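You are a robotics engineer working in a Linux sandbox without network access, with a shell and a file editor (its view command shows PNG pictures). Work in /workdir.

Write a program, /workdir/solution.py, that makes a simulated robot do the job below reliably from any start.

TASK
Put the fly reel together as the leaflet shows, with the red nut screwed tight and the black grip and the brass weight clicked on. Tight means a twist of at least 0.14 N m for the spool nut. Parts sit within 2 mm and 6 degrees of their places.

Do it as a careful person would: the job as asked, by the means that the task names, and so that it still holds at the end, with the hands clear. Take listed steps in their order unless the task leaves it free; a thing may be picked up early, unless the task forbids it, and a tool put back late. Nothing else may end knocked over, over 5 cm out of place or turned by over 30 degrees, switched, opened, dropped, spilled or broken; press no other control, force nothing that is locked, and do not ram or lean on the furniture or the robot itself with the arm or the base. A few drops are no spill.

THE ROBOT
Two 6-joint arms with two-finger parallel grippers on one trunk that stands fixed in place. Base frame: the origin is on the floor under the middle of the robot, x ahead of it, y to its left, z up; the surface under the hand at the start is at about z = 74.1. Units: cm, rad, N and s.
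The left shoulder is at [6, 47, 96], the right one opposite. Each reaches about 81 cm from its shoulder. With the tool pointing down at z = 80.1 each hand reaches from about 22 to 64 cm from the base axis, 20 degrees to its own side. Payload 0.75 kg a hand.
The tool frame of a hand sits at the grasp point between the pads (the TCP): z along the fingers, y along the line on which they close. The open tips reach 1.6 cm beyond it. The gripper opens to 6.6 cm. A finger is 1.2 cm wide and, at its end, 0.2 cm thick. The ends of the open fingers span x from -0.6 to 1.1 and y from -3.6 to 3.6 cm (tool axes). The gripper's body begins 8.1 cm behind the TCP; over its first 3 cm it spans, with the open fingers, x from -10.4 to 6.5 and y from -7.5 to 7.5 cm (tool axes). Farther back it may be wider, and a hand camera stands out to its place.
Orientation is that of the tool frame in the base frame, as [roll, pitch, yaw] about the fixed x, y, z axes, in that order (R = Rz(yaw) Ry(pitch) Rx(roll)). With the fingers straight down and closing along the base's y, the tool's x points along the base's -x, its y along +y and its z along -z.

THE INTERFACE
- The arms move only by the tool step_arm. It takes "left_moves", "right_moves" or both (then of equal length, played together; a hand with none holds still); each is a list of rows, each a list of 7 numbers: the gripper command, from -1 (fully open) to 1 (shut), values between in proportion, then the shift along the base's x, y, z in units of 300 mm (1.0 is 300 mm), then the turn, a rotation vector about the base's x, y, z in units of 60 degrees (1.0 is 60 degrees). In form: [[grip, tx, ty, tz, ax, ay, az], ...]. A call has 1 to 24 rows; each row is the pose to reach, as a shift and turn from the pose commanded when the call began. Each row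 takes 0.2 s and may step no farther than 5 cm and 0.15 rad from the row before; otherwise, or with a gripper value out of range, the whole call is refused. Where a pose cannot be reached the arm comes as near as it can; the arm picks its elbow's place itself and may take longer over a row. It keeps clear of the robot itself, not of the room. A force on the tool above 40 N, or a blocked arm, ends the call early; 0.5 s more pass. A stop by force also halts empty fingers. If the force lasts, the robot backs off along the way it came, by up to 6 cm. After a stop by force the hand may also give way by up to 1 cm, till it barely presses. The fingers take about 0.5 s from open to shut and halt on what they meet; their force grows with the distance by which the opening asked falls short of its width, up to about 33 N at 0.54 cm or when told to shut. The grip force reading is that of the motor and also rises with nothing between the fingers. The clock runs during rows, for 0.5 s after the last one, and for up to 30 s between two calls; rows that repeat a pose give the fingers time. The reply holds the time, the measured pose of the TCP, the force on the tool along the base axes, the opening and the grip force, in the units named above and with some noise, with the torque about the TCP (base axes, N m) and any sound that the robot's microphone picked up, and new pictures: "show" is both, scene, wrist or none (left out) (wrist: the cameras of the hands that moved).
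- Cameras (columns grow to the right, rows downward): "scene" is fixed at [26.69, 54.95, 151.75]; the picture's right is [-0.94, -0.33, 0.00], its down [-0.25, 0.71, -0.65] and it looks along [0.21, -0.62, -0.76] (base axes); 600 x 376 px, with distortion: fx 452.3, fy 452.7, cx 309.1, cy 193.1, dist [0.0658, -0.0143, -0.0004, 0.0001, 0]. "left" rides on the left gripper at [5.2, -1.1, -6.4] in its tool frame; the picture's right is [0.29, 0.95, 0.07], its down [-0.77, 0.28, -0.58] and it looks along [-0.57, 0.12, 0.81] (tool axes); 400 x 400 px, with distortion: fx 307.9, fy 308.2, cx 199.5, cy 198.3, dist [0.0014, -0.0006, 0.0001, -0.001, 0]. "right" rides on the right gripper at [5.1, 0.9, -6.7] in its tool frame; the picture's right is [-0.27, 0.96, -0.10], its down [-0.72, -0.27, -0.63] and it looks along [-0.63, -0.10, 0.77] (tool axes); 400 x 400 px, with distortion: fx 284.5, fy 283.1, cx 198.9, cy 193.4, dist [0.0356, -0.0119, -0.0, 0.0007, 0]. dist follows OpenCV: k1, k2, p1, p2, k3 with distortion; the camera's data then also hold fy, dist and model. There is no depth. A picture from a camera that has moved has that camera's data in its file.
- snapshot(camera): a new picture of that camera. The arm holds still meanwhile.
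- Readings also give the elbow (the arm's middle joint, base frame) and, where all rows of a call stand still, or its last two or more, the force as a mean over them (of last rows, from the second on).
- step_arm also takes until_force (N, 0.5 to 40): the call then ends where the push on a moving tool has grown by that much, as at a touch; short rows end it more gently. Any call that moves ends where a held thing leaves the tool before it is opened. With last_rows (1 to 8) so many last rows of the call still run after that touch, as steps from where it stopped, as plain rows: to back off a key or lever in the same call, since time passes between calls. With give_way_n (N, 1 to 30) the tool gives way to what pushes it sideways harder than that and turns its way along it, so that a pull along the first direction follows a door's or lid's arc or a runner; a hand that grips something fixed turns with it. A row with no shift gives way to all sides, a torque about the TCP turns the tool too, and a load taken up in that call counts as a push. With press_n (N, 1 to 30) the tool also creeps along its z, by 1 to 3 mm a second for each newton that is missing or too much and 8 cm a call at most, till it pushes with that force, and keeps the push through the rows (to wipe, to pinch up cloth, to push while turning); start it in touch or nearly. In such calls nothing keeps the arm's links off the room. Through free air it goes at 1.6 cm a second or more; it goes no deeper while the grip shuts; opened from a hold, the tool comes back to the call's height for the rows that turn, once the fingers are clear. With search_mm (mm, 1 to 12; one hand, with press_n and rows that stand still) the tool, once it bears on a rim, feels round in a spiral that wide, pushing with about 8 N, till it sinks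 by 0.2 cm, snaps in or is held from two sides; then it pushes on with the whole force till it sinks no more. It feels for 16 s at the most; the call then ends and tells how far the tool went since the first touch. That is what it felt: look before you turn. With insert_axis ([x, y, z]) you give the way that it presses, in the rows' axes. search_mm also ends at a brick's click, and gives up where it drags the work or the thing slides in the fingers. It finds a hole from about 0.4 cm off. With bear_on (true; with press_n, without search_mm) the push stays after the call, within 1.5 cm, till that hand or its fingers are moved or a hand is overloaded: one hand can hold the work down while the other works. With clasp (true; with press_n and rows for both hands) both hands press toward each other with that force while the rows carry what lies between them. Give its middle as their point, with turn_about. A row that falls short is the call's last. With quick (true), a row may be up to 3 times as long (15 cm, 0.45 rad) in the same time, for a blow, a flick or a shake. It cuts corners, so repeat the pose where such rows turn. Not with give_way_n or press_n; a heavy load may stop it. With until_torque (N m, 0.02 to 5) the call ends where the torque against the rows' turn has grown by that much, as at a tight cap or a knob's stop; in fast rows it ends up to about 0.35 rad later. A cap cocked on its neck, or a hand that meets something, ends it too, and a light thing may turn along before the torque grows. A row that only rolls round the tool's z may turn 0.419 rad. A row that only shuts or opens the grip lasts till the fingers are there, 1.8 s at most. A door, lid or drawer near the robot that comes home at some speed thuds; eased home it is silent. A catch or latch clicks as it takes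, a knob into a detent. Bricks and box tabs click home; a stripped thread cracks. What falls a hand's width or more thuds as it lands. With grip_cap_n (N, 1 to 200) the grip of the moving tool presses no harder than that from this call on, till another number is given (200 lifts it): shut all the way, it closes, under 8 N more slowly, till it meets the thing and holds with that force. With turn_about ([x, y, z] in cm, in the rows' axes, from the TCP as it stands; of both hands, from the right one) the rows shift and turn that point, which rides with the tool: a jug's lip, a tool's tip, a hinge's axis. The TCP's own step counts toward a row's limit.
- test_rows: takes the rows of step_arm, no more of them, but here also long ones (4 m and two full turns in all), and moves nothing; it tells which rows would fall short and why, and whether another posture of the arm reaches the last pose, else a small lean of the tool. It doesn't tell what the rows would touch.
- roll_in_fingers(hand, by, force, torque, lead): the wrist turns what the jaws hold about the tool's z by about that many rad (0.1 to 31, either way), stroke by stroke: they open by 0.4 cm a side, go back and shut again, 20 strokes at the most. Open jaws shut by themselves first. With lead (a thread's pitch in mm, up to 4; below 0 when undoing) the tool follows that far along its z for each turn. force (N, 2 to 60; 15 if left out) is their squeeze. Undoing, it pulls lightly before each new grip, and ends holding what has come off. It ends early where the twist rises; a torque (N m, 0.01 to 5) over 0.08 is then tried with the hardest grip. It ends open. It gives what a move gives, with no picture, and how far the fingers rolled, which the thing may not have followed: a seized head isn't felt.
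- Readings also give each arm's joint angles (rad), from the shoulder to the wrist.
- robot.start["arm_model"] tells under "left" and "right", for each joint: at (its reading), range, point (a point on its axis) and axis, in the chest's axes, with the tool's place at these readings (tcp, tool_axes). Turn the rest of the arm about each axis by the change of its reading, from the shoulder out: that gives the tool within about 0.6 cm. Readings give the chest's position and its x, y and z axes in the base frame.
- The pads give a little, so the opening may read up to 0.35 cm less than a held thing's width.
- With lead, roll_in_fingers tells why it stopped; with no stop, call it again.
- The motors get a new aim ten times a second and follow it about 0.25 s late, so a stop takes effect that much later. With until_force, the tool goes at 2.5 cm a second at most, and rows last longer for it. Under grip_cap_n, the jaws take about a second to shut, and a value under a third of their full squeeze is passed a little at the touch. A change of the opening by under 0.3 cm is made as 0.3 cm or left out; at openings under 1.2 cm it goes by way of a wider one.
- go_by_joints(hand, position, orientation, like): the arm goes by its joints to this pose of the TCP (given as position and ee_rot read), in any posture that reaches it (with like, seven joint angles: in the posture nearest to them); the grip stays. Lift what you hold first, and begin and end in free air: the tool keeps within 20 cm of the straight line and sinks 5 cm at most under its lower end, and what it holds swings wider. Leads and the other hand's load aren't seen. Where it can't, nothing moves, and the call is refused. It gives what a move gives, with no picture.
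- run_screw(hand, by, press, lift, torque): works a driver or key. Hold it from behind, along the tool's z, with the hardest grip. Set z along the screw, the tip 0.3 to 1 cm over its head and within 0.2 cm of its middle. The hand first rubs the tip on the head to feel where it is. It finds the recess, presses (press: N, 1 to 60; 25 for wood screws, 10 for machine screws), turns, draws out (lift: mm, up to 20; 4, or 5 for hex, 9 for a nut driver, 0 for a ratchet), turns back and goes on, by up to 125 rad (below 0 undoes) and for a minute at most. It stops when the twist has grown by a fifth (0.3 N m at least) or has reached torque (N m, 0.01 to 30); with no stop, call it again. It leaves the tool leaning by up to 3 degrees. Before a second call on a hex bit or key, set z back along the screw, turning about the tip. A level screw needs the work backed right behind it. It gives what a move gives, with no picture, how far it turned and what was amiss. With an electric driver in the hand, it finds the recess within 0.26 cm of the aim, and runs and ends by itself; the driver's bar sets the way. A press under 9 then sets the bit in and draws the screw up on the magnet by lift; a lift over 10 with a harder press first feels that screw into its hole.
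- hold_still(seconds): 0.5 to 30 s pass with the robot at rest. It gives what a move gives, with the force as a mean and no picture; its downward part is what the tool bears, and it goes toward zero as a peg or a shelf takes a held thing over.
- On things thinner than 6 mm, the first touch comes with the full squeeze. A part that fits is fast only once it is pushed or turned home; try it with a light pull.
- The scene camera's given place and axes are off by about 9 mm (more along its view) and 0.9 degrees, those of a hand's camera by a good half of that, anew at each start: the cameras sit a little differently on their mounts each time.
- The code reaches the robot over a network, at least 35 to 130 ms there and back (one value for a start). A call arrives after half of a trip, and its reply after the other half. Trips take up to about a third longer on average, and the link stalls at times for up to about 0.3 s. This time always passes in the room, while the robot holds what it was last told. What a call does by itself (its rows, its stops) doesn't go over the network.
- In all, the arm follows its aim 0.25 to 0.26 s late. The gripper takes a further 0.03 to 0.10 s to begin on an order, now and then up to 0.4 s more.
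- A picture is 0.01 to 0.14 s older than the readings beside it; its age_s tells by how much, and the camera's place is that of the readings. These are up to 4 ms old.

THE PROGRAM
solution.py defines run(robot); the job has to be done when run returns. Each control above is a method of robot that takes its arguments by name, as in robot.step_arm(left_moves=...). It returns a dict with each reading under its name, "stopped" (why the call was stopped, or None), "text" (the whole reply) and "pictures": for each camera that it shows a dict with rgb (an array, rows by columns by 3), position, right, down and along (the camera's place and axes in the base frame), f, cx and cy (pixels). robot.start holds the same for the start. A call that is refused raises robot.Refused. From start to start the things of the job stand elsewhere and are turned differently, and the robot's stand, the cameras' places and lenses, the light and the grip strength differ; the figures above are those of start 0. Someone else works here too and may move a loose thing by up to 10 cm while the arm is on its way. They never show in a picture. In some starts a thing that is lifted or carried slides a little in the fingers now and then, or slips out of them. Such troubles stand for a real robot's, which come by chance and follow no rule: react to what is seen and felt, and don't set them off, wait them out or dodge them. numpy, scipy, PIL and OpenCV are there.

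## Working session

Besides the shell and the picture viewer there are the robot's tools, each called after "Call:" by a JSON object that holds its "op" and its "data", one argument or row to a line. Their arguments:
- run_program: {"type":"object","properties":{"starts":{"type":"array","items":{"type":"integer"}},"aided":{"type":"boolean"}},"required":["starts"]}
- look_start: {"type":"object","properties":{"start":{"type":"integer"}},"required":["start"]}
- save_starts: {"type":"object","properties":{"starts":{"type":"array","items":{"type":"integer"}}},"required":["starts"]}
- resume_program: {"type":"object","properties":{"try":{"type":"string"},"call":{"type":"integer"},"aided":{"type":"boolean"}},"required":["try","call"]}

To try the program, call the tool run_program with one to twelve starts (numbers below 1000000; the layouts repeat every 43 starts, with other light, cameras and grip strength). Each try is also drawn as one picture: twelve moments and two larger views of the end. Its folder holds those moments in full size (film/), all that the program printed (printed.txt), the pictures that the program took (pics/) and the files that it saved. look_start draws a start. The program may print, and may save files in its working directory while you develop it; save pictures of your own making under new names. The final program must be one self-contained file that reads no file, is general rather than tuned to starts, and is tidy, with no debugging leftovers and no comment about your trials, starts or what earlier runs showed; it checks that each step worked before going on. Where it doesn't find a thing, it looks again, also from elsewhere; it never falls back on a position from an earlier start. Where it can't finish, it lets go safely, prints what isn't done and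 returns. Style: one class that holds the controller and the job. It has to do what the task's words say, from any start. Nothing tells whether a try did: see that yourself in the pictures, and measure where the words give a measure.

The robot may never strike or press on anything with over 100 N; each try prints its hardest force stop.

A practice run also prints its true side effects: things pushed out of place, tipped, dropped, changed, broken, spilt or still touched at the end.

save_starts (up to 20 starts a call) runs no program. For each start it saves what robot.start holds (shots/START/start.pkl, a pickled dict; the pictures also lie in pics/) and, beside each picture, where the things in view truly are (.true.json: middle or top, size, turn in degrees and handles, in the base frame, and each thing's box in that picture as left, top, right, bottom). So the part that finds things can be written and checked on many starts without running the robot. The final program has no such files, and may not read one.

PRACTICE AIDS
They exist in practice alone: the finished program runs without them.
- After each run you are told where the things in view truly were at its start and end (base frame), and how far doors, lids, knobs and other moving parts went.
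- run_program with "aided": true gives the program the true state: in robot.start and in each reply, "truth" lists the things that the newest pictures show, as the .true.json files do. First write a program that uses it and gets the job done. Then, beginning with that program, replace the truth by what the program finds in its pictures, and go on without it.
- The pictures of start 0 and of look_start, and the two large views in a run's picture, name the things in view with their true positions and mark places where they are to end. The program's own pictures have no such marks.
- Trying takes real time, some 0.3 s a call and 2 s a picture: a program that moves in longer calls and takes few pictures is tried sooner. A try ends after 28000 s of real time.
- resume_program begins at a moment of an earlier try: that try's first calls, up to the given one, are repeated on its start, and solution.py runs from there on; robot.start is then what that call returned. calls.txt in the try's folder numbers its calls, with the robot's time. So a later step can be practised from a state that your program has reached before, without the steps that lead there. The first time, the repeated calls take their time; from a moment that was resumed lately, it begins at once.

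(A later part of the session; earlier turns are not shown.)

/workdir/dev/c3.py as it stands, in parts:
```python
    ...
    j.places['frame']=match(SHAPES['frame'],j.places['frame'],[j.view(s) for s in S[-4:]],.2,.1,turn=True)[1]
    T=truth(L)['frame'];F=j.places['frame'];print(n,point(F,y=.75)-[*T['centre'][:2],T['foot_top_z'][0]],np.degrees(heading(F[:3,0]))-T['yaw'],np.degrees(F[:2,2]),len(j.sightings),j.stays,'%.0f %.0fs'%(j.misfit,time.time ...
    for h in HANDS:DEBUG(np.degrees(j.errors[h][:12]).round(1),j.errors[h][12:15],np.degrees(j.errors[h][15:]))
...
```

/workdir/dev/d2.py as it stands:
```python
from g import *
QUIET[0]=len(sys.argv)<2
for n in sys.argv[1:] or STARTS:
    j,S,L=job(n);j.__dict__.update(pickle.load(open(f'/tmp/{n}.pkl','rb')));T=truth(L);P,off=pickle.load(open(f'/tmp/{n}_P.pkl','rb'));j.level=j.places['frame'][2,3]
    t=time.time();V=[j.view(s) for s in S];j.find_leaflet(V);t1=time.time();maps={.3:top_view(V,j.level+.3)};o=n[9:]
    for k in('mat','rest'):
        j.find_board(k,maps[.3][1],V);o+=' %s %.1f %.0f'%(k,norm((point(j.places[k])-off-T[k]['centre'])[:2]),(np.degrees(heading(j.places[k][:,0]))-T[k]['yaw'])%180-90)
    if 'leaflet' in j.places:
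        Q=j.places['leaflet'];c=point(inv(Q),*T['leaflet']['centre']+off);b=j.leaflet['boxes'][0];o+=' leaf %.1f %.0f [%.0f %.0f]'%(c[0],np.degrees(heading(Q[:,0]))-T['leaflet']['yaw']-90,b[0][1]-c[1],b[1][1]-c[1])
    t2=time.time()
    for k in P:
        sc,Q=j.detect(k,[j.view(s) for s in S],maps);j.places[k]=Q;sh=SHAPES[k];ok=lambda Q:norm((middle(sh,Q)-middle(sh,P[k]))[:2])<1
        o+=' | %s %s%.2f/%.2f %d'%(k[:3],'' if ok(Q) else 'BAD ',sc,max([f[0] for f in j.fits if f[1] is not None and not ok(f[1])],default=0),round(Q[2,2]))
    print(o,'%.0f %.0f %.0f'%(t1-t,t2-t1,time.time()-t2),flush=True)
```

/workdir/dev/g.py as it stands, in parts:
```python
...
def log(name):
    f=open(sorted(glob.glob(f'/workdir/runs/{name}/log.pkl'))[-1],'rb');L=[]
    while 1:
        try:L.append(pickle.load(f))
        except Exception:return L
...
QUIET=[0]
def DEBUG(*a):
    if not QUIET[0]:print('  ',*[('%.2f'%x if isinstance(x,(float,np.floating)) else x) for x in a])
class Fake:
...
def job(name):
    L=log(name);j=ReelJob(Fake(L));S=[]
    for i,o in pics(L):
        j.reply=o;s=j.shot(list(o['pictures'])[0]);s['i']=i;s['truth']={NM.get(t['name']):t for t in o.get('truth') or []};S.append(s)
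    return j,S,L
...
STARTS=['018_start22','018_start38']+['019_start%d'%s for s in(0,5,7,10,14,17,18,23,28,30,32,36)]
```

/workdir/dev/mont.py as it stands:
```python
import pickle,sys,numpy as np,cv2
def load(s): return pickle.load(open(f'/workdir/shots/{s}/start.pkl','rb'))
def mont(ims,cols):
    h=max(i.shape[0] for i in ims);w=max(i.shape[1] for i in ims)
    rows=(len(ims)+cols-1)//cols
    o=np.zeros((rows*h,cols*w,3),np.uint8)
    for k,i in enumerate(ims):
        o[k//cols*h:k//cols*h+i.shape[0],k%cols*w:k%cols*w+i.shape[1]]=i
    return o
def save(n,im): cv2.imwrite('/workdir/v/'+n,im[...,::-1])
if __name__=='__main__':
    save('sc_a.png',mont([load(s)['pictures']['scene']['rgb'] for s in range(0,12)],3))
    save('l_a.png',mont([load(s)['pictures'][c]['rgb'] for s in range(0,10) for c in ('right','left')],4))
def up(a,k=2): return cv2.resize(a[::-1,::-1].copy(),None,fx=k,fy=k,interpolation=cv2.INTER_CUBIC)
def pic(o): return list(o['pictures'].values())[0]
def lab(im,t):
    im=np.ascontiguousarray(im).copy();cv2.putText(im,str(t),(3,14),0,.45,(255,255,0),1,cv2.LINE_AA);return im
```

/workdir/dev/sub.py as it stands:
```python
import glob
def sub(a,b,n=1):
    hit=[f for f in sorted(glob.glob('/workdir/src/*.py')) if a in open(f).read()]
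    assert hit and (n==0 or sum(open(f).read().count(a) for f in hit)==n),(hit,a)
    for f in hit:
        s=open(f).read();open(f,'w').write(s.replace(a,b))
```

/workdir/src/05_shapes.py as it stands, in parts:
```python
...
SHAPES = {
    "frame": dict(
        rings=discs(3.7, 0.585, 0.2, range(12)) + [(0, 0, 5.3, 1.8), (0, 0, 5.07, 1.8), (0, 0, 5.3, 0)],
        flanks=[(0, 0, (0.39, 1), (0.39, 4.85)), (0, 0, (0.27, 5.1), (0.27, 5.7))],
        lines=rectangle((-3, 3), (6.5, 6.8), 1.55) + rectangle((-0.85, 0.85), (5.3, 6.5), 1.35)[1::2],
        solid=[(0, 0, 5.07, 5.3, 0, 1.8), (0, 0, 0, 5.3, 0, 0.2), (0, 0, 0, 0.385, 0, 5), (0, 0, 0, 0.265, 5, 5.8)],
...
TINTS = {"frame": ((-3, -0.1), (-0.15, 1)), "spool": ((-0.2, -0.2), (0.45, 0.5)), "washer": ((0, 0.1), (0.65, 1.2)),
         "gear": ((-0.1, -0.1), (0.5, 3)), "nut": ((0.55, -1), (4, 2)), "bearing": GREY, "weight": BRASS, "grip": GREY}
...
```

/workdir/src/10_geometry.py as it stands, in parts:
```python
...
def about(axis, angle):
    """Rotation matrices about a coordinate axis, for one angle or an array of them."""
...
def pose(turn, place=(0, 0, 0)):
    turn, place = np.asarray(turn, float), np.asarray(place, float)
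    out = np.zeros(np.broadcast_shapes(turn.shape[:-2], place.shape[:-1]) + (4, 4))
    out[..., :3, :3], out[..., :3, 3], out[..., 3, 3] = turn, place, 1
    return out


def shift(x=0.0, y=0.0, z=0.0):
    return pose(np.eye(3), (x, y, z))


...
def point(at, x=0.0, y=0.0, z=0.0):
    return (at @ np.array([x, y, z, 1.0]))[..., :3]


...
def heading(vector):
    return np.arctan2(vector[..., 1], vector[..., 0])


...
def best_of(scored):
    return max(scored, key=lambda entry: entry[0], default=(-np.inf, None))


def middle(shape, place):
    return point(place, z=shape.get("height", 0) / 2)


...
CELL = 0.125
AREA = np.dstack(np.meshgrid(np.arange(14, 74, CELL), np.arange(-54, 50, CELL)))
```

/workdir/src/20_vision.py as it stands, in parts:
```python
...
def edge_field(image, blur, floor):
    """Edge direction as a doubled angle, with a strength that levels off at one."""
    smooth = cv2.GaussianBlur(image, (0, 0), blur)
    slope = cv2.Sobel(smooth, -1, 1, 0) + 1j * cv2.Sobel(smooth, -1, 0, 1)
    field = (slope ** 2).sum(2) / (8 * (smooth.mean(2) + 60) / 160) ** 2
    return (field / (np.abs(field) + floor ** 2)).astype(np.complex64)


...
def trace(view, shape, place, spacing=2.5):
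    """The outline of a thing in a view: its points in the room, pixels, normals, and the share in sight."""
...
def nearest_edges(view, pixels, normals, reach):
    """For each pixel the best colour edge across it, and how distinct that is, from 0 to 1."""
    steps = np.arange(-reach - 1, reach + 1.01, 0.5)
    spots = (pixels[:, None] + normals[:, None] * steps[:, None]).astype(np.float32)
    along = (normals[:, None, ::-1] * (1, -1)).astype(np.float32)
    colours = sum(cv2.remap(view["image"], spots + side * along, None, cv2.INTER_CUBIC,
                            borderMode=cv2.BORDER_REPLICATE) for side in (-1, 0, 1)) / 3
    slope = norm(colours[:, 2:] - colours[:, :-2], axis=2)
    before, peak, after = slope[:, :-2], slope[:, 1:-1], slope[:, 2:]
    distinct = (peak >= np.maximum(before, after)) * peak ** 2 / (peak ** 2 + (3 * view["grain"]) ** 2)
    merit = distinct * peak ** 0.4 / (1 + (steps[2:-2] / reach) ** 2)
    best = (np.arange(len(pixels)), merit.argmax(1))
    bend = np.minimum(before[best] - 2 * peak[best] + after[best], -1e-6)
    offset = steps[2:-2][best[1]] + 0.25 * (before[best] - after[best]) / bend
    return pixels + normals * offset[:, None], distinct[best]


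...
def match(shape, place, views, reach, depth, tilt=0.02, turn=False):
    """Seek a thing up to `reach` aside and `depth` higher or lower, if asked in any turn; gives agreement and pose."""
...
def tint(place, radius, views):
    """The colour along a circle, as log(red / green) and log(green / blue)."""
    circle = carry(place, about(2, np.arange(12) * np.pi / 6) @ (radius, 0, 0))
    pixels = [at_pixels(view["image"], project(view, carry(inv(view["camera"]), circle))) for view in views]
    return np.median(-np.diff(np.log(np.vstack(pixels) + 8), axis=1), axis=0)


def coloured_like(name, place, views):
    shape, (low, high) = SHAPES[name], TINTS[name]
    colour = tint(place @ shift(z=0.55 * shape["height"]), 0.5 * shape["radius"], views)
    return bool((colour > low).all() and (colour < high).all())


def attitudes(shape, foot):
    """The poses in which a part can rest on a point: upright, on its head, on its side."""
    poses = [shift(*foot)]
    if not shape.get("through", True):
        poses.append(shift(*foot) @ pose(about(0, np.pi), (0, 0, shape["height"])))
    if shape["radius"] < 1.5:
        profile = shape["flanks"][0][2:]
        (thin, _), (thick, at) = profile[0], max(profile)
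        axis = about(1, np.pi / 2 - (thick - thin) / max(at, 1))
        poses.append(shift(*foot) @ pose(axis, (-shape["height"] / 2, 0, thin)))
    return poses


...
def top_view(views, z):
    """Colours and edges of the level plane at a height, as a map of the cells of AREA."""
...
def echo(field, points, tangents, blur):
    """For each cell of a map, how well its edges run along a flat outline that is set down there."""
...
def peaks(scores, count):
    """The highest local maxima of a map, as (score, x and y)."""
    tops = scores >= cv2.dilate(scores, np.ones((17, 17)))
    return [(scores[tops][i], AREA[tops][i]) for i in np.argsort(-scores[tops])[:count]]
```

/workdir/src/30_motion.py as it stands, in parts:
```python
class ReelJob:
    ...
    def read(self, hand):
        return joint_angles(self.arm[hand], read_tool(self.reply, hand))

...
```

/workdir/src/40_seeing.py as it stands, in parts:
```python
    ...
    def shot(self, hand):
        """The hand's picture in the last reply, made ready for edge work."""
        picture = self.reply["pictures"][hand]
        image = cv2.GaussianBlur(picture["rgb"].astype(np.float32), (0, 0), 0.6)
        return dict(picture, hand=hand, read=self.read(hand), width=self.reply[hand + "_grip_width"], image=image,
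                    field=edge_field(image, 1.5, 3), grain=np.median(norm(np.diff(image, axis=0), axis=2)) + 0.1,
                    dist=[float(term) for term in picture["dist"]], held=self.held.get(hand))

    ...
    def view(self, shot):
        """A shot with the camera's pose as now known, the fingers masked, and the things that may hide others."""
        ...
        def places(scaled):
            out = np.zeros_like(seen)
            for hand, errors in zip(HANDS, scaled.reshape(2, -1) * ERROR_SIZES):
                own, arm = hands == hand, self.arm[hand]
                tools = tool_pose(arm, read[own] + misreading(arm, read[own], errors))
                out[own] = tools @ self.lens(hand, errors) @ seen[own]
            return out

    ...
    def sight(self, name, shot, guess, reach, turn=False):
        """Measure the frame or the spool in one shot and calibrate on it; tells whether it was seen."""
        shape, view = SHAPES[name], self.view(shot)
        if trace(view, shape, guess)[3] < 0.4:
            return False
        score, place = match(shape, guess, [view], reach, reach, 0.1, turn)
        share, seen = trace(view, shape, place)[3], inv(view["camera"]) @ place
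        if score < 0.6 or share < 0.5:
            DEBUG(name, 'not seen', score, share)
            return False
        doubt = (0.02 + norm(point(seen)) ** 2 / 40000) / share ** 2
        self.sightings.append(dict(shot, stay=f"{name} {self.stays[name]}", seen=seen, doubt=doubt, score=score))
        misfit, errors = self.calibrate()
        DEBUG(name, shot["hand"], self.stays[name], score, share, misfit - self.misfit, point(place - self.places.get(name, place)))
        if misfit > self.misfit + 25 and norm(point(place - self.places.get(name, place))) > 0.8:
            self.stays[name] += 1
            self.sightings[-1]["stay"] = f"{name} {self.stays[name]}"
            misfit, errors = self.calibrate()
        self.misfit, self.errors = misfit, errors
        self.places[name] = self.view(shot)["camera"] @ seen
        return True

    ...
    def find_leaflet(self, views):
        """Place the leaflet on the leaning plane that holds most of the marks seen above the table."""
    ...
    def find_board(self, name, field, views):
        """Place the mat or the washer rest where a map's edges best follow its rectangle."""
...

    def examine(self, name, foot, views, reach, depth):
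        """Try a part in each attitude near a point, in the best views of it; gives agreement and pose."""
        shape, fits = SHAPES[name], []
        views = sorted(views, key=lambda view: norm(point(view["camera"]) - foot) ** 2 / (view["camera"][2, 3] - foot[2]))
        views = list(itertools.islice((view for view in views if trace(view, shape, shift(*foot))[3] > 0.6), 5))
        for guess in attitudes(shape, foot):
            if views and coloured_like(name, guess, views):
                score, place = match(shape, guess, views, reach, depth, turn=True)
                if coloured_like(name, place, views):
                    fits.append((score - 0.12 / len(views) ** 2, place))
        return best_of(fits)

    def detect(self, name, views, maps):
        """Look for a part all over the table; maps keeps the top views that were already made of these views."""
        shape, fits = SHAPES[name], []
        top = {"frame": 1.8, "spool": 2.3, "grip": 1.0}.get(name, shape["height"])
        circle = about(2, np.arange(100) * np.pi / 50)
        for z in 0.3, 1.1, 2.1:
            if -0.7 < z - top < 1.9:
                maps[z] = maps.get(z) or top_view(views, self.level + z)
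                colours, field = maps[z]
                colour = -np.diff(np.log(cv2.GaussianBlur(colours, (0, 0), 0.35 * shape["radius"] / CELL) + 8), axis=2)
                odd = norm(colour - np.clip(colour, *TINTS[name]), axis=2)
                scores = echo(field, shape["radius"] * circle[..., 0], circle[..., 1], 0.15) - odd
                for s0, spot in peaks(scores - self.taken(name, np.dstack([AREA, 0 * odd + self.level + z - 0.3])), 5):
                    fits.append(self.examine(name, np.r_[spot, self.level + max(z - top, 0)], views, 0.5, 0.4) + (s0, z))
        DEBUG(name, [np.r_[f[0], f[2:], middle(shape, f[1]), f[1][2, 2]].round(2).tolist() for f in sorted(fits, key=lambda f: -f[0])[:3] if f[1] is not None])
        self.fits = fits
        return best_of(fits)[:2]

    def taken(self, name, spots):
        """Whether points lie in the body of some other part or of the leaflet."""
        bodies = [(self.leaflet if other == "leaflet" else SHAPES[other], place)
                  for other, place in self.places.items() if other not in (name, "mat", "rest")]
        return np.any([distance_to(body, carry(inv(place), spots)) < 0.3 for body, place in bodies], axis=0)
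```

View /workdir/v/d5sr.png

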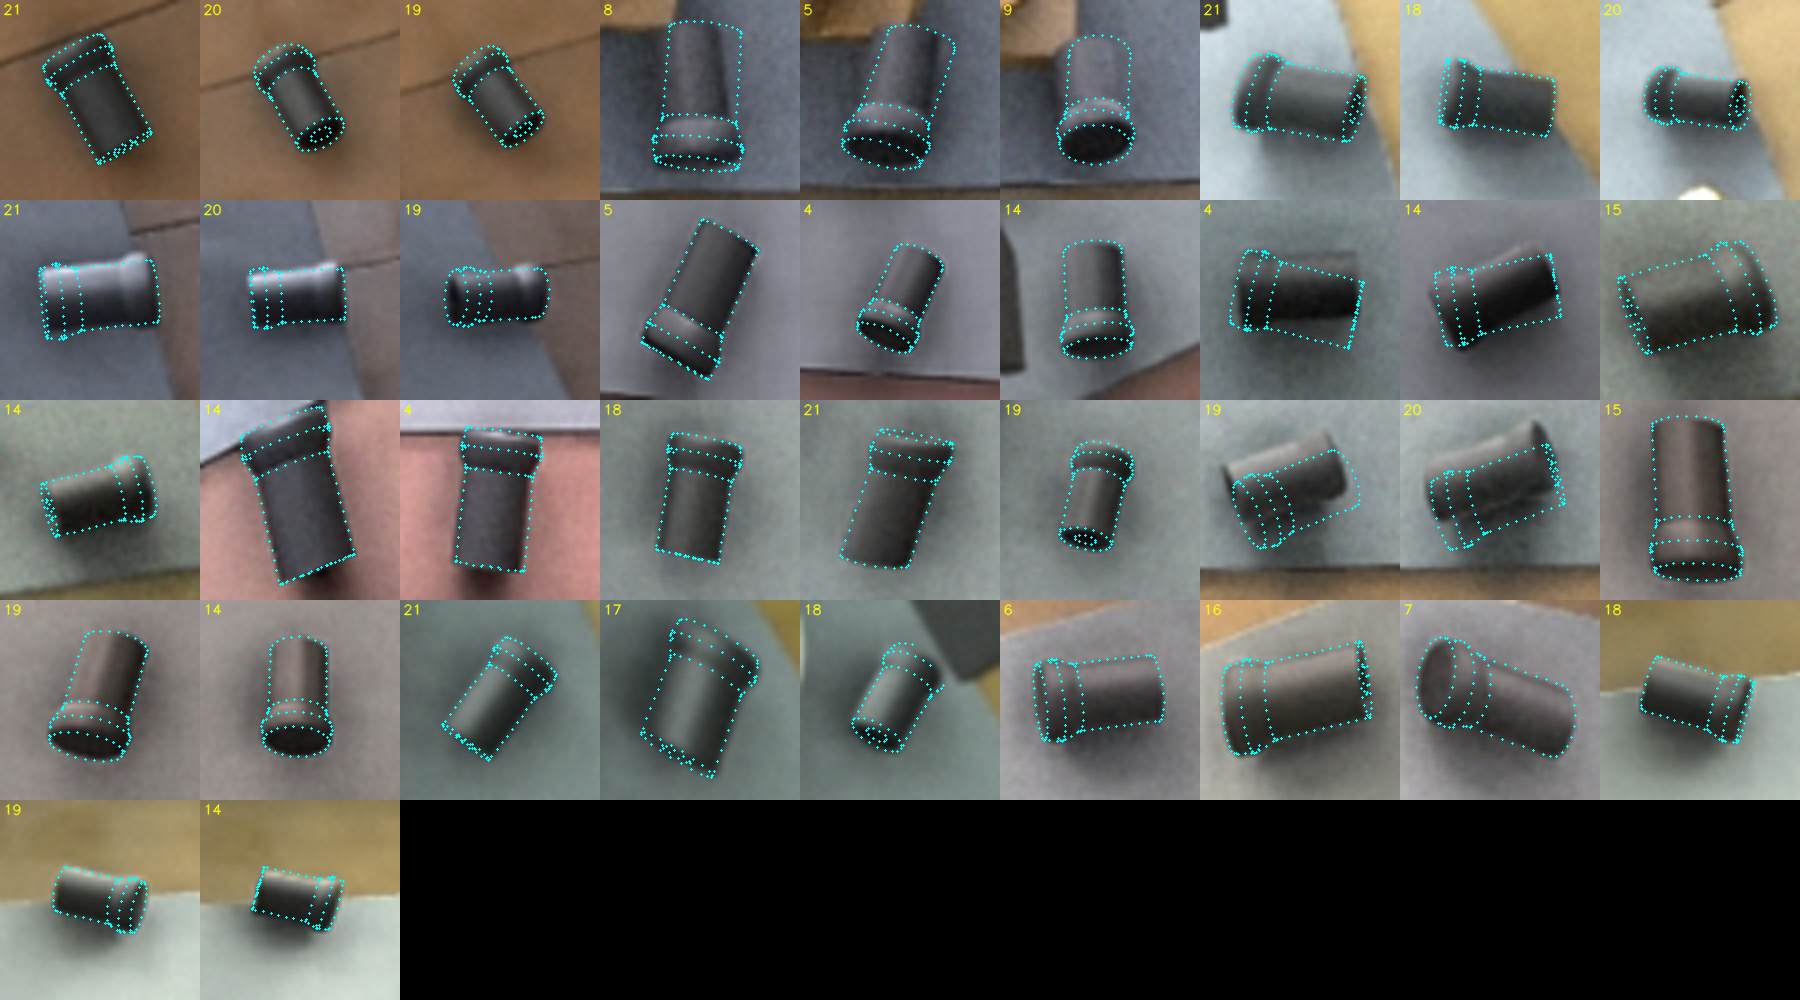

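```bash
cd /workdir/dev && cp -r ../src /workdir/old/src_ctx4 && python - <<'E'
from sub import sub
sub('''def edge_field(image, blur, floor):
    """Edge direction as a doubled angle, with a strength that levels off at one."""
    smooth = cv2.GaussianBlur(image, (0, 0), blur)
    slope = cv2.Sobel(smooth, -1, 1, 0) + 1j * cv2.Sobel(smooth, -1, 0, 1)
    field = (slope ** 2).sum(2) / (8 * (smooth.mean(2) + 60) / 160) ** 2
    return (field / (np.abs(field) + floor ** 2)).astype(np.complex64)
''','''def edge_field(image, blur, floor):
    """Edge direction as a doubled angle, with a strength that levels off at one and is low for soft shading."""
    fine, coarse = (cv2.GaussianBlur(image, (0, 0), size * blur) for size in (1, 2.5))
    slope, shading = (cv2.Sobel(smooth, -1, 1, 0) + 1j * cv2.Sobel(smooth, -1, 0, 1) for smooth in (fine, coarse))
    field = (slope ** 2).sum(2) + 1e-6
    sharp = ((slope - shading) * slope.conj()).real.sum(2).clip(0) / np.abs(field) ** 0.5 * 20 / (coarse.mean(2) + 60)
    return (field / np.abs(field) * sharp ** 2 / (sharp ** 2 + floor ** 2)).astype(np.complex64)
''')
sub('edge_field(image, 1.0, 3)','edge_field(image, 1.0, 1.8)')
sub('edge_field(image, 1.5, 3)','edge_field(image, 1.2, 1.3)')
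sub('edge_field(shot["image"], 2, 4)','edge_field(shot["image"], 2, 2.2)')
E
mkdir -p /tmp/old && cp /tmp/01*.pkl /tmp/old/ && sed -i 's/^for n in sys.argv\[1:\] or STARTS:/for n in pick():/; s/^QUIET\[0\]=len(sys.argv)<2//' c3.py d2.py && cat >> g.py <<'E'
def pick(all=None):
    a=sys.argv[1:];all=all or STARTS
    if a in(['A'],['B']):QUIET[0]=1;return all[a==['B']::2]
    QUIET[0]=not a
    return a or all
E
cat > par.sh <<'E'
export OMP_NUM_THREADS=1 OPENBLAS_NUM_THREADS=1
(python $1 A > /tmp/a.txt 2>&1 & python $1 B > /tmp/b.txt 2>&1; wait); cat /tmp/a.txt /tmp/b.txt
E
sed -i "s/len(j.sightings),j.stays,/len(j.sightings),j.stays,np.percentile([x['score'] for x in j.sightings],(0,10,50)),/" c3.py; time sh par.sh c3.py; python - <<'E'
import pickle,numpy as np,glob,os
np.set_printoptions(precision=2,suppress=True,linewidth=200)
for f in sorted(glob.glob('/tmp/old/01*[0-9].pkl')):
    a=pickle.load(open(f,'rb'));b=pickle.load(open('/tmp/'+os.path.basename(f),'rb'))
    print(f[-8:],[(a['mount'][h]-b['mount'][h])[:3,3] for h in a['mount']],len(a['sightings']),len(b['sightings']),round(a['misfit']),round(b['misfit']))
E
```

```text
018_start22 [-0.25  0.17 -0.07] -0.2891571194228959 [-0.24  0.14] 20 {'frame': 0, 'spool': 0} [0.73 0.74 0.78] 25 22s
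019_start0 [0.36 0.52 0.16] 0.3298116374569844 [0.   0.18] 21 {'frame': 0, 'spool': 0} [0.7  0.74 0.77] 36 21s
019_start7 [-0.13 -0.17 -0.03] -0.5073431788581644 [0.   0.13] 21 {'frame': 1, 'spool': 0} [0.65 0.72 0.77] 16 20s
019_start14 [-0.02  0.31  0.06] 0.408853769125642 [0.27 0.08] 20 {'frame': 0, 'spool': 0} [0.63 0.67 0.71] 50 22s
019_start18 [-0.18 -0.12  0.07] -0.6105126506307386 [ 0.01 -0.03] 20 {'frame': 0, 'spool': 0} [0.65 0.71 0.73] 15 20s
019_start28 [ 0.57 -0.07  0.13] -0.13719340213599196 [-0.08  0.37] 20 {'frame': 0, 'spool': 0} [0.72 0.73 0.78] 28 21s
019_start32 [-0.66 -0.14  0.19] 0.30597260746777977 [0.09 0.04] 19 {'frame': 0, 'spool': 0} [0.68 0.72 0.76] 18 19s
018_start38 [-0.39  0.01  0.16] -0.1407790684640844 [-0.14 -0.01] 21 {'frame': 0, 'spool': 0} [0.63 0.67 0.77] 21 22s
019_start5 [ 0.18 -0.02  0.01] -0.7165896311586266 [ 0.04 -0.48] 21 {'frame': 1, 'spool': 0} [0.64 0.67 0.77] 18 20s
019_start10 [0.2  0.11 0.14] -0.19275584231324672 [-0.1   0.19] 19 {'frame': 0, 'spool': 0} [0.7  0.71 0.74] 13 20s
019_start17 [ 0.25 -0.2   0.43] -0.7484628127309065 [-0.16  0.06] 18 {'frame': 0, 'spool': 0} [0.65 0.72 0.76] 17 20s
019_start23 [-0.41 -0.01  0.12] -0.03563764355217813 [0.04 0.27] 19 {'frame': 0, 'spool': 0} [0.66 0.7  0.78] 20 22s
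019_start30 [-0.08 -0.3  -0.09] -0.7395328215262253 [ 0.22 -0.09] 20 {'frame': 0, 'spool': 0} [0.64 0.67 0.75] 47 22s
019_start36 [0.45 0.02 0.15] -0.5943477177138874 [-0.07  0.59] 15 {'frame': 1, 'spool': 0} [0.65 0.7  0.74] 27 21s
rt22.pkl [array([0., 0., 0.]), array([ 0.,  0., -0.])] 20 20 26 25
rt38.pkl [array([0., 0., 0.]), array([0., 0., 0.])] 22 21 26 21
art0.pkl [array([0., 0., 0.]), array([0., 0., 0.])] 21 21 34 36
rt10.pkl [array([0., 0., 0.]), array([-0.,  0., -0.])] 19 19 14 13
rt14.pkl [array([ 0., -0.,  0.]), array([-0.,  0.,  0.])] 19 20 47 50
rt17.pkl [array([0., 0., 0.]), array([-0., -0., -0.])] 17 18 17 17
rt18.pkl [array([ 0., -0., -0.]), array([0., 0., 0.])] 20 20 29 15
rt23.pkl [array([0., 0., 0.]), array([-0., -0., -0.])] 19 19 20 20
rt28.pkl [array([0., 0., 0.]), array([0., 0., 0.])] 20 20 28 28
rt30.pkl [array([ 0., -0.,  0.]), array([ 0.,  0., -0.])] 21 20 48 47
rt32.pkl [array([0., 0., 0.]), array([-0.,  0.,  0.])] 19 19 18 18
rt36.pkl [array([-0., -0.,  0.]), array([0., 0., 0.])] 15 15 28 27
art5.pkl [array([0., 0., 0.]), array([0., 0., 0.])] 20 21 17 18
art7.pkl [array([ 0., -0., -0.]), array([0., 0., 0.])] 21 21 17 16
real	2m44.399s
user	5m8.435s
sys	0m12.751s
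```

```bash
cd /workdir/dev && python - <<'E'
from sub import sub
import re
s=open('/workdir/src/40_seeing.py').read()
a=s.index('    def examine(');b=s.index('    def taken(')
s=s[:a]+'''    def examine(self, name, foot, views, reach, depth):
        """Try a part in each attitude near a point, in the best views of it; gives agreement and pose."""
        shape, fits = SHAPES[name], []
        views = sorted(views, key=lambda view: norm(point(view["camera"]) - foot) ** 2 / (view["camera"][2, 3] - foot[2]))
        views = list(itertools.islice((view for view in views if trace(view, shape, shift(*foot))[3] > 0.6), 4))
        for rarity, guess in attitudes(shape, foot) if views else ():
            score, place = match(shape, guess, views, reach, depth, turn=True)
            fits.append((score - rarity - off_colour(name, place, views) - 0.12 / len(views) ** 2, place))
        return best_of(fits)

    def likeness(self, name, colours, field):
        """For each cell of a top view, how much it looks like the middle of a part."""
        radius, circle = SHAPES[name]["radius"], about(2, np.arange(100) * np.pi / 50)
        colour = -np.diff(np.log(cv2.GaussianBlur(colours, (0, 0), 0.35 * radius / CELL) + 8), axis=2)
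        scores = echo(field, radius * circle[..., 0], circle[..., 1], 0.12)
        if name == "grip":
            dark = cv2.morphologyEx(np.log(colours.mean(2) + 8), cv2.MORPH_BLACKHAT, np.ones((25, 25)))
            dark = cv2.morphologyEx(dark.clip(0, 1), cv2.MORPH_TOPHAT, np.ones((25, 25)))
            scores += 0.7 * cv2.GaussianBlur(dark, (0, 0), 0.5 / CELL)
        return scores - norm(colour - np.clip(colour, *TINTS[name]), axis=2)

    def detect(self, name, views, maps):
        """Look for a part all over the table, in top views at several heights; gives merit and pose."""
        top = {"frame": 1.8, "spool": 2.3, "grip": 1.0}.get(name, SHAPES[name]["height"])
        spots = []
        for z in maps:
            if -0.7 < z - top < 1.9:
                taken = self.taken(name, np.dstack([AREA, np.full(AREA.shape[:2], self.level + z - 0.3)]))
                spots += [(score, np.r_[spot, self.level + max(z - top, 0)])
                          for score, spot in peaks(self.likeness(name, *maps[z]) - taken, 3)]
        fits = [(score, *self.examine(name, spot, views, 0.5, 0.4)) for score, spot in spots
                if score > best_of(spots)[0] - 0.2]
        DEBUG(name, [np.r_[f[:2], middle(SHAPES[name], f[2]), f[2][2, 2]].round(2).tolist() for f in sorted(fits, key=lambda f: -f[0] - f[1])[:3] if f[2] is not None])
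        DEBUG(keep=(spots, fits))
        return best_of((rough + fine, place) for rough, fine, place in fits)

'''+s[b:]
open('/workdir/src/40_seeing.py','w').write(s)
sub('''def coloured_like(name, place, views):
    shape, (low, high) = SHAPES[name], TINTS[name]
    colour = tint(place @ shift(z=0.55 * shape["height"]), 0.5 * shape["radius"], views)
    return bool((colour > low).all() and (colour < high).all())
''','''def off_colour(name, place, views):
    colour = tint(place @ shift(z=0.55 * SHAPES[name]["height"]), 0.5 * SHAPES[name]["radius"], views)
    return norm(colour - np.clip(colour, *TINTS[name]))
''')
sub('''    """The poses in which a part can rest on a point: upright, on its head, on its side."""
    poses = [shift(*foot)]
    if not shape.get("through", True):
        poses.append(shift(*foot) @ pose(about(0, np.pi), (0, 0, shape["height"])))''','''    """The poses in which a part can rest on a point, each with its rarity: upright, on its head, on its side."""
    tall = shape["height"] > 2 * shape["radius"]
    poses = [(0.1 * tall, shift(*foot))]
    if not shape.get("through", True):
        poses.append((0.1, shift(*foot) @ pose(about(0, np.pi), (0, 0, shape["height"]))))''')
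sub('''poses.append(shift(*foot) @ pose(axis, (-shape["height"] / 2, 0, thin)))''','''poses.append((0.1 - 0.1 * tall, shift(*foot) @ pose(axis, (-shape["height"] / 2, 0, thin))))''')
sub('if score < 0.6 or share < 0.5','if score < 0.52 or share < 0.5')
sub('''    steps = np.arange(-reach - 1, reach + 1.01, 0.5)
''','''    steps = np.arange(-reach - 3.5, reach + 3.51, 0.5)
''')
sub('''    slope = norm(colours[:, 2:] - colours[:, :-2], axis=2)
''','''    slope = (norm(colours[:, 7:-5] - colours[:, 5:-7], axis=2) - norm(colours[:, 12:] - colours[:, :-12], axis=2) / 7).clip(0)
''')
sub('steps[2:-2]','steps[7:-7]',2)
sub('(3 * view["grain"])','(2.3 * view["grain"])')
E
python - <<'E'
s=open('/workdir/dev/g.py').read()
s=s.replace("def DEBUG(*a):\n    if not QUIET[0]:","KEPT=[0]\ndef DEBUG(*a,keep=None):\n    if keep is not None:KEPT[0]=keep\n    elif not QUIET[0]:")
open('/workdir/dev/g.py','w').write(s)
E
cat > d2.py <<'E'
from g import *
for n in pick():
    j,S,L=job(n);j.__dict__.update(pickle.load(open(f'/tmp/{n}.pkl','rb')));j.level=j.places['frame'][2,3];T={}
    for s in S[:18]:T.update(s['truth'])
    x=j.sightings[0];F=j.view([s for s in S if s['i']==x['i']][0])['camera']@x['seen'];S=S[:18]
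    F=j.places['frame']=match(SHAPES['frame'],F,[j.view(s) for s in S],.3,.2,turn=True)[1];off=point(F,y=.75)-[*T['frame']['centre'][:2],T['frame']['foot_top_z'][0]]
    t=time.time();V=[j.view(s) for s in S];j.find_leaflet(V);t1=time.time();maps={z:top_view(V,j.level+z) for z in(.3,1.1,2.1)};o=n[9:]
    for k in('mat','rest'):
        j.find_board(k,maps[.3][1],V);o+=' %s %.1f %.0f'%(k,norm((point(j.places[k])-off-T[k]['centre'])[:2]),(np.degrees(heading(j.places[k][:,0]))-T[k]['yaw'])%180-90)
    t2=time.time()
    for k in('spool','gear','washer','nut','bearing','weight','grip'):
        sc,Q=j.detect(k,[j.view(s) for s in S],maps);j.places[k]=Q;sh=SHAPES[k];ok=lambda p,r=1:norm((p-off-T[k]['centre'])[:2])<r
        sp,fits=KEPT[0]
        o+=' | %s %s%.2f %.2f/%.2f %d'%(k[:3],'' if ok(middle(sh,Q)) else 'BAD ',sc,max([f[0] for f in sp if ok(f[1],1.5)],default=0),max([f[0] for f in sp if not ok(f[1],1.5)],default=0),round(Q[2,2]))
    print(o,'%.0f %.0f %.0f'%(t1-t,t2-t1,time.time()-t2),flush=True)
E
sh par.sh d2.py
```

```text
22 mat 0.1 -0 rest 0.1 0 | spo 1.66 0.85/0.32 1 | gea 1.48 0.64/0.36 1 | was 1.35 0.58/0.44 1 | nut 1.48 0.74/0.20 1 | bea 1.23 0.64/0.40 1 | wei 1.26 0.61/0.43 1 | gri BAD 1.26 0.00/0.80 0 1 11 18
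0 mat 0.1 0 rest 0.3 0 | spo 1.57 0.79/0.34 1 | gea 1.59 0.70/0.33 1 | was 1.43 0.60/0.46 1 | nut 1.55 0.78/0.03 1 | bea 1.34 0.67/0.39 1 | wei 1.45 0.74/0.50 1 | gri BAD 1.47 0.77/0.88 0 1 11 17
7 mat 0.1 -1 rest 0.1 -1 | spo 1.65 0.85/0.40 1 | gea 1.46 0.69/0.30 1 | was 1.26 0.52/0.44 1 | nut 1.54 0.77/0.07 1 | bea 1.08 0.54/0.43 1 | wei 1.28 0.66/0.42 1 | gri BAD 1.38 0.72/0.89 0 1 11 16
14 mat 0.2 0 rest 0.2 0 | spo 1.45 0.75/0.35 1 | gea 1.39 0.65/0.39 1 | was 0.91 0.41/0.39 1 | nut 1.12 0.54/0.16 1 | bea 1.08 0.57/0.43 1 | wei 1.28 0.62/0.41 1 | gri BAD 1.20 0.73/0.84 0 1 11 19
18 mat 0.1 -1 rest 0.2 -1 | spo 1.64 0.82/0.25 1 | gea 1.56 0.73/0.34 1 | was 1.38 0.61/0.44 1 | nut 1.37 0.73/0.14 1 | bea 1.45 0.76/0.38 1 | wei 1.45 0.71/0.43 1 | gri BAD 1.30 0.00/0.84 0 1 12 17
28 mat 0.1 -0 rest 0.1 -1 | spo 1.60 0.81/0.50 1 | gea 1.46 0.70/0.38 1 | was 1.32 0.61/0.46 1 | nut 1.19 0.62/0.18 1 | bea 1.34 0.65/0.40 1 | wei 1.50 0.74/0.46 1 | gri BAD 1.09 0.00/0.86 0 1 12 19
32 mat 0.1 0 rest 0.2 0 | spo 1.60 0.79/0.41 1 | gea 1.36 0.60/0.37 1 | was 1.45 0.64/0.42 1 | nut 1.44 0.79/0.15 -1 | bea 1.36 0.76/0.40 1 | wei 1.21 0.55/0.46 1 | gri BAD 1.37 0.78/0.87 0 1 11 17
38 mat 0.0 -0 rest 0.2 0 | spo 1.56 0.80/0.31 1 | gea 1.33 0.66/0.30 1 | was 1.15 0.48/0.39 1 | nut 1.54 0.77/-0.03 1 | bea 1.45 0.78/0.37 1 | wei 1.08 0.45/0.40 1 | gri BAD 1.36 0.00/0.82 0 1 11 19
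5 mat 0.3 0 rest 0.2 -0 | spo 1.59 0.78/0.33 1 | gea 1.43 0.69/0.30 1 | was 1.19 0.52/0.41 1 | nut 1.48 0.79/0.15 1 | bea 1.38 0.75/0.47 1 | wei 1.43 0.80/0.36 1 | gri BAD 1.29 0.62/0.84 0 1 11 17
10 mat 0.1 0 rest 0.0 1 | spo 1.62 0.82/0.34 1 | gea 1.11 0.49/0.30 1 | was 1.21 0.51/0.36 1 | nut 1.40 0.75/0.11 1 | bea 1.27 0.67/0.48 1 | wei 1.47 0.75/0.37 1 | gri BAD 1.35 0.78/0.83 0 1 10 17
17 mat 0.1 -1 rest 0.1 0 | spo 1.55 0.77/0.48 1 | gea 1.30 0.55/0.34 1 | was 1.13 0.44/0.32 1 | nut 1.60 0.80/0.13 1 | bea 1.41 0.77/0.44 1 | wei 1.33 0.66/0.49 1 | gri BAD 1.33 0.77/0.76 0 1 11 18
23 mat 0.1 -0 rest 0.1 -1 | spo 1.63 0.84/0.31 1 | gea 1.52 0.70/0.35 1 | was 1.31 0.56/0.41 1 | nut 1.41 0.75/0.10 1 | bea 1.32 0.72/0.48 1 | wei 1.43 0.74/0.45 1 | gri BAD 1.45 0.76/0.94 0 1 11 17
30 mat 0.2 -1 rest 0.0 -0 | spo 1.60 0.80/0.34 1 | gea 1.42 0.66/0.30 1 | was 1.30 0.55/0.41 1 | nut 1.37 0.72/0.07 1 | bea 1.30 0.65/0.35 1 | wei 1.36 0.75/0.45 1 | gri BAD 1.37 0.00/0.86 1 1 11 15
36 mat 0.1 -1 rest 0.1 -0 | spo 1.56 0.76/0.42 1 | gea 1.34 0.64/0.31 1 | was 1.29 0.52/0.37 1 | nut 1.20 0.63/0.06 1 | bea 1.13 0.61/0.40 1 | wei BAD 1.00 0.00/0.49 1 | gri 1.41 0.88/0.75 0 1 11 17
```

```bash
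cd /workdir/dev && cat >> d2.py <<'E'
    if not QUIET[0]:
        print(T['grip']['centre'],T['rest']['centre'],T['weight']['centre'],sorted([(round(a,2),b.round(1).tolist()) for a,b in sp])[::-1])
        ims=[np.clip(maps[1.1][0],0,255).astype(np.uint8)]+[np.dstack([np.clip(j.likeness(k,*maps[1.1])*280,0,255).astype(np.uint8)]*3) for k in('grip','weight')]
        save(n+'.png',mont([i.transpose(1,0,2)[::-1,::-1] for i in ims],1))
E
(python d2.py 019_start36 > /tmp/a.txt & python d2.py 019_start18 >/tmp/b.txt; wait); tail -n 4 /tmp/a.txt /tmp/b.txt; python -c "
import cv2,numpy as np
cv2.imwrite('/workdir/v/x.png',cv2.resize(np.hstack([cv2.imread('/workdir/v/019_start%d.png'%k) for k in(36,18)]),None,fx=.75,fy=.75,interpolation=cv2.INTER_AREA))"
```

```text
==> /tmp/a.txt <==
   weight [[0.48, 0.52, 30.9, -0.01, 73.7, 1.0], [0.49, 0.42, 29.5, -1.3, 73.68, 1.0], [0.49, 0.4, 28.89, -3.05, 73.7, 1.0]]
   grip [[0.88, 0.53, 43.38, -19.07, 74.21, 0.06], [0.75, 0.48, 30.89, 17.68, 74.73, 0.08], [0.7, 0.53, 43.38, -19.07, 74.22, 0.07]]
36 mat 0.1 -1 rest 0.1 -0 | spo 1.56 0.76/0.42 1 | gea 1.34 0.64/0.31 1 | was 1.29 0.52/0.37 1 | nut 1.20 0.63/0.06 1 | bea 1.13 0.61/0.40 1 | wei BAD 1.00 0.00/0.49 1 | gri 1.41 0.88/0.75 0 1 10 20
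[43.0, -19.0, 74.2] [33.1, 16.9, 74.1] [18.4, -33.0, 73.7] [(np.float64(0.88), [42.9, -18.4, 73.6]), (np.float64(0.75), [30.9, 17.6, 73.6]), (np.float64(0.72), [27.8, -45.6, 74.6]), (np.float64(0.7), [42.6, -54.0, 74.6]), (np.float64(0.7), [42.0, -18.4, 74.6]), (np.float64(0.7), [27.6, -46.1, 73.6])]

==> /tmp/b.txt <==
   weight [[0.71, 0.73, 29.66, -11.51, 74.25, 1.0], [0.54, 0.66, 29.6, -11.46, 74.43, 1.0]]
   grip [[0.84, 0.46, 38.91, 4.08, 75.17, 0.07], [0.77, 0.46, 38.91, 4.08, 75.17, 0.07]]
18 mat 0.1 -1 rest 0.2 -1 | spo 1.64 0.82/0.25 1 | gea 1.56 0.73/0.34 1 | was 1.38 0.61/0.44 1 | nut 1.37 0.73/0.14 1 | bea 1.45 0.76/0.38 1 | wei 1.45 0.71/0.43 1 | gri BAD 1.30 0.00/0.84 0 1 10 19
[36.5, -20.7, 74.5] [42.4, 3.7, 74.4] [29.9, -11.5, 74.3] [(np.float64(0.84), [39.1, 4.0, 73.9]), (np.float64(0.79), [39.5, 48.2, 74.9]), (np.float64(0.77), [39.0, 4.1, 74.9]), (np.float64(0.74), [39.6, 49.1, 73.9]), (np.float64(0.73), [25.4, 48.8, 74.9]), (np.float64(0.69), [25.8, 49.6, 73.9])]
```

View /workdir/v/x.png

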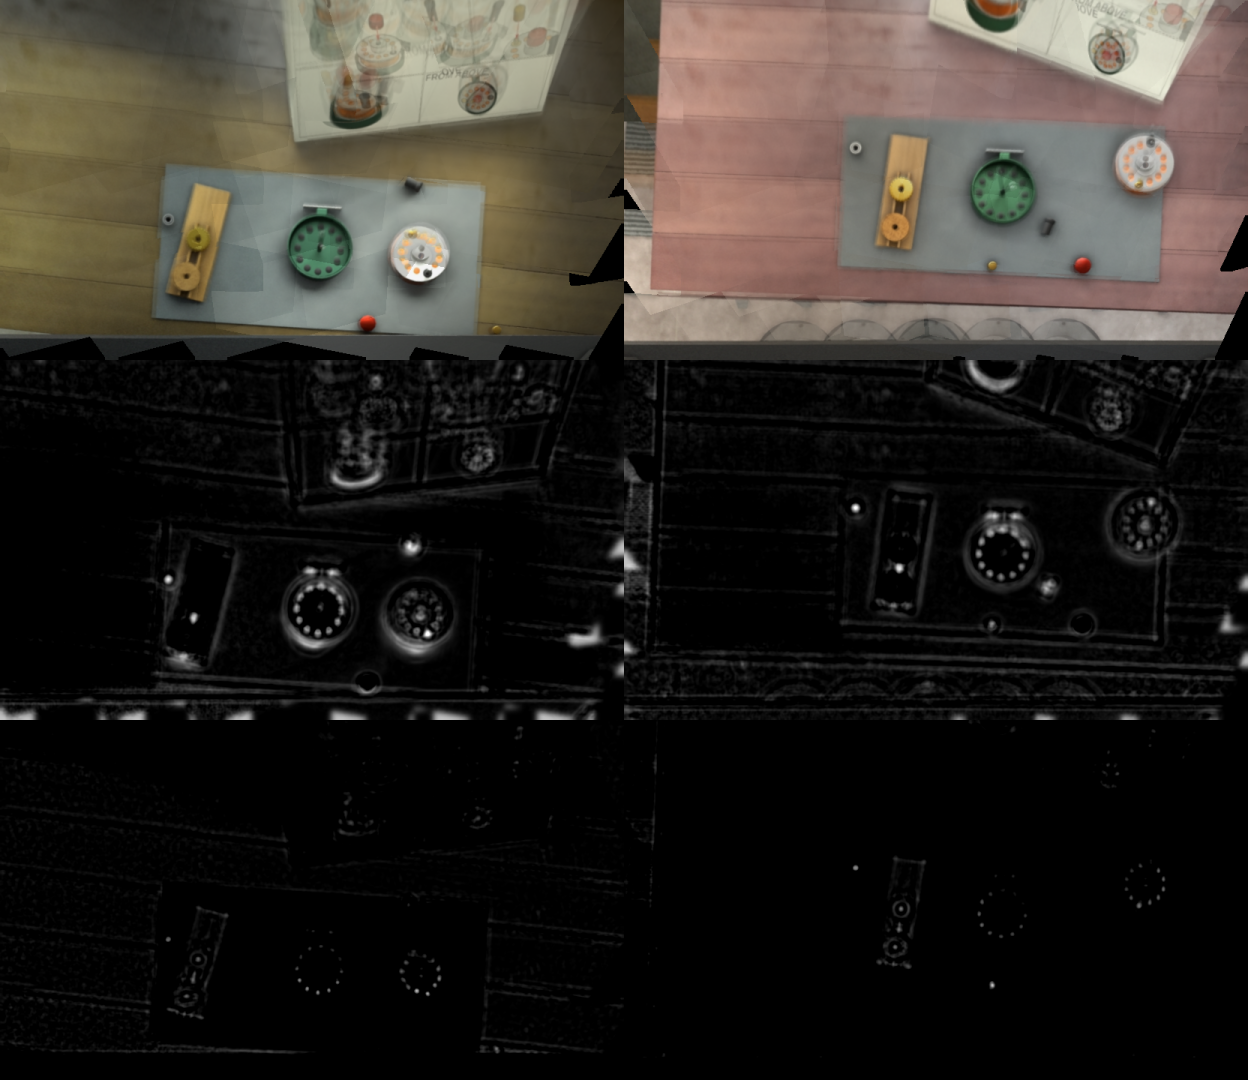

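```bash
cd /workdir && cut -c1-210 runs/017_start5/printed.txt | grep -v '^ *#' | tail -n 42; python - <<'E'
import pickle
s=pickle.load(open('/workdir/shots/0/start.pkl','rb'));print(s['arm_model']['left']['range'])
E
grep -h -m2 'short' runs/018_start22/printed.txt | cut -c1-500
```

```text
  push 21 [35.86  0.25 80.23] [-5.9, -10.7, 21.7] counterweight [35.3, 0.1] z[78.2, 79.4] yaw -146.0 tilt 2 4 -93.0
LEFT counterweight [35.3, 0.0] z[78.3, 79.6] yaw -146.0 tilt 1 reel frame [35.8, -3.7] z[74.6, 80.4] yaw -105.0 tilt 0
  push 5 [35.55  0.1  80.92] [-6.7, -10.1, 3.5] counterweight [35.3, 0.1] z[78.2, 79.5] yaw -146.0 tilt 4 4 -92.0
  push 12 [35.56  0.13 80.89] [4.8, 6.0, 17.7] counterweight [35.3, 0.1] z[78.1, 79.5] yaw -146.0 tilt 4 4 -92.0
  push 19 [35.54  0.11 80.86] [8.4, 13.7, 25.6] counterweight [35.3, 0.1] z[78.1, 79.4] yaw -146.0 tilt 4 4 -92.0
  push 26 [35.52  0.1  80.86] [0.1, -1.4, 25.6] counterweight [35.2, 0.1] z[78.1, 79.4] yaw -146.0 tilt 4 4 -92.0
  push 32 [35.49  0.12 80.87] [8.2, 11.7, 33.2] counterweight [35.2, 0.1] z[78.1, 79.4] yaw -146.0 tilt 4 4 -91.0
counterweight [35.1, 0.0] z[78.3, 79.6] yaw -145.0 tilt 1 reel frame [35.8, -3.7] z[74.6, 80.4] yaw -105.0 tilt 0
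[-0.02  0.58  2.15  1.23  0.79  0.6 ] 0.5852534785233803
crank grip width 1.6 33.1 crank grip [41.3, -33.6] z[74.2, 76.6] yaw 17.0 tilt 85
crank grip [41.1, -33.5] z[84.3, 86.7] yaw 15.0 tilt 86
45 held crank grip ["right hand out of reach, approached as far as the arm can: row 1 (row 1: the arm can't take that pose from this posture; short by 0.7 cm and 0.0 rad)"]
0.2 [ 0.27 -0.03  0.36] crank grip [34.6, -20.0] z[74.8, 77.8] yaw -149.0 tilt 6 [-5.1, -3.5, 7.0]
0 [ 0.34 -0.09  0.16] crank grip [34.6, -20.0] z[74.6, 77.6] yaw -149.0 tilt 6 [0.8, -0.8, 3.2]
-0.2 [ 0.31 -0.04  0.07] crank grip [34.6, -20.0] z[74.6, 77.5] yaw -149.0 tilt 6 [-2.4, -3.9, 8.5]
LEFT crank grip [34.7, -20.1] z[74.6, 77.3] yaw -149.0 tilt 0 reel frame [35.8, -3.7] z[74.6, 80.4] yaw -105.0 tilt 0
crank grip width 1.63 33.0 crank grip [34.7, -20.1] z[74.6, 77.3] yaw -148.0 tilt 1
  -0.00 0 [ 0.33 -0.02  0.34] part-tip [0.4 0.  0.3] tilt 1 [35.8, -3.7] [-2.4, -2.8, 2.7]
  -0.00 1 [ 0.27 -0.07  0.2 ] part-tip [ 0.3 -0.1  0.2] tilt 1 [35.8, -3.7] [7.3, 10.2, -0.1]
  -0.40 0 [ 0.35 -0.05  0.28] part-tip [ 0.3  0.  -0.2] tilt 1 [35.8, -3.7] [-5.0, -7.4, 3.3]
  -0.40 1 [ 0.25 -0.05  0.19] part-tip [ 0.3  0.  -0.2] tilt 1 [35.8, -3.7] [6.8, 9.5, -0.7]
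  -0.80 0 [ 0.33 -0.03  0.29] part-tip [ 0.3  0.  -0.6] tilt 1 [35.8, -3.7] [-4.9, -7.1, 1.7]
  -0.80 1 [ 0.27 -0.06  0.12] part-tip [ 0.3 -0.1 -0.7] tilt 1 [35.8, -3.8] [8.1, 10.8, -1.1]
  -1.20 0 [ 0.32 -0.    0.25] part-tip [ 0.3  0.  -1. ] tilt 1 [35.8, -3.8] [-6.5, -8.9, 1.2]
  -1.20 1 [ 0.23 -0.09  0.15] part-tip [ 0.2 -0.1 -1.1] tilt 1 [35.8, -3.8] [7.0, 10.7, -1.9]
  -1.60 0 [ 0.26 -0.08  0.29] part-tip [ 0.3 -0.1 -1.4] tilt 1 [35.8, -3.8] [-4.5, -7.5, 3.4]
  -1.60 1 [ 0.3  -0.04  0.18] part-tip [ 0.3  0.  -1.5] tilt 1 [35.8, -3.8] [7.0, 8.6, -1.0]
  push 3 [36.39 -7.12 81.96] [3.1, 5.0, 6.1] crank grip [35.5, -7.2] z[78.4, 81.2] yaw -149.0 tilt 0 2 -84.0
  push 6 [36.37 -7.14 81.83] [6.0, 10.0, 11.4] crank grip [35.5, -7.3] z[78.3, 81.0] yaw -149.0 tilt 0 3 -84.0
  push 9 [36.37 -7.14 81.83] [2.2, 2.6, 11.5] crank grip [35.5, -7.3] z[78.3, 81.0] yaw -149.0 tilt 0 3 -84.0
  push 12 [36.35 -7.14 81.83] [1.3, 1.6, 14.1] crank grip [35.5, -7.3] z[78.3, 81.0] yaw -149.0 tilt 0 3 -84.0
76 press crank grip ['heard: snap']
  push 15 [36.3  -7.18 81.72] [3.9, 4.4, 15.4] crank grip [35.5, -7.3] z[78.2, 81.0] yaw -149.0 tilt 2 3 -84.0
  push 18 [36.3  -7.24 81.69] [2.2, 1.7, 18.0] crank grip [35.5, -7.3] z[78.1, 81.0] yaw -149.0 tilt 3 3 -85.0
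  push 21 [36.29 -7.26 81.66] [4.2, 2.8, 21.3] crank grip [35.4, -7.3] z[78.1, 81.0] yaw -149.0 tilt 4 4 -85.0
LEFT crank grip [35.5, -7.2] z[78.3, 81.1] yaw -149.0 tilt 1 reel frame [35.8, -3.8] z[74.6, 80.4] yaw -104.0 tilt 0
  push 5 [36.02 -7.51 82.6 ] [0.3, 0.9, 3.1] crank grip [35.5, -7.2] z[78.3, 81.1] yaw -149.0 tilt 1 1 -84.0
  push 12 [35.99 -7.71 82.36] [0.1, -0.9, 12.2] crank grip [35.5, -7.3] z[78.2, 81.0] yaw -149.0 tilt 4 3 -84.0
  push 19 [36.   -7.72 82.32] [0.0, -1.4, 23.1] crank grip [35.5, -7.3] z[78.1, 81.0] yaw -150.0 tilt 4 4 -84.0
  push 26 [36.01 -7.76 82.3 ] [2.3, 0.3, 29.2] crank grip [35.5, -7.3] z[78.1, 81.0] yaw -150.0 tilt 5 4 -84.0
  push 32 [36.   -7.76 82.28] [3.9, 2.9, 33.2] crank grip [35.5, -7.3] z[78.1, 80.9] yaw -150.0 tilt 5 4 -84.0
crank grip [35.4, -7.2] z[78.3, 81.1] yaw -151.0 tilt 1 reel frame [35.8, -3.8] z[74.6, 80.4] yaw -104.0 tilt 0
[[-3.05433, 3.05433], [-1.81514, 1.22173], [0.0, 0.0], [0.03491, 3.10669], [-3.05433, 3.05433], [-1.8326, 2.19911], [-3.05433, 3.05433]]
-10 0 0 right hand would fall short: row 19, 20, 21, 22, 23, 24 (row 19: the arm would meet the robot's body; short by 0.6 cm and 0.0 rad; no clear posture reaches the last pose from here) 
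-10 1.57 0 right hand would fall short: row 12, 13, 14, 15, 16, 17, 18, 19, 20, 21, 22, 23, 24 (row 12: the arm would meet the robot's body; short by 0.4 cm and 0.0 rad; no clear posture reaches the last pose from here) 
```

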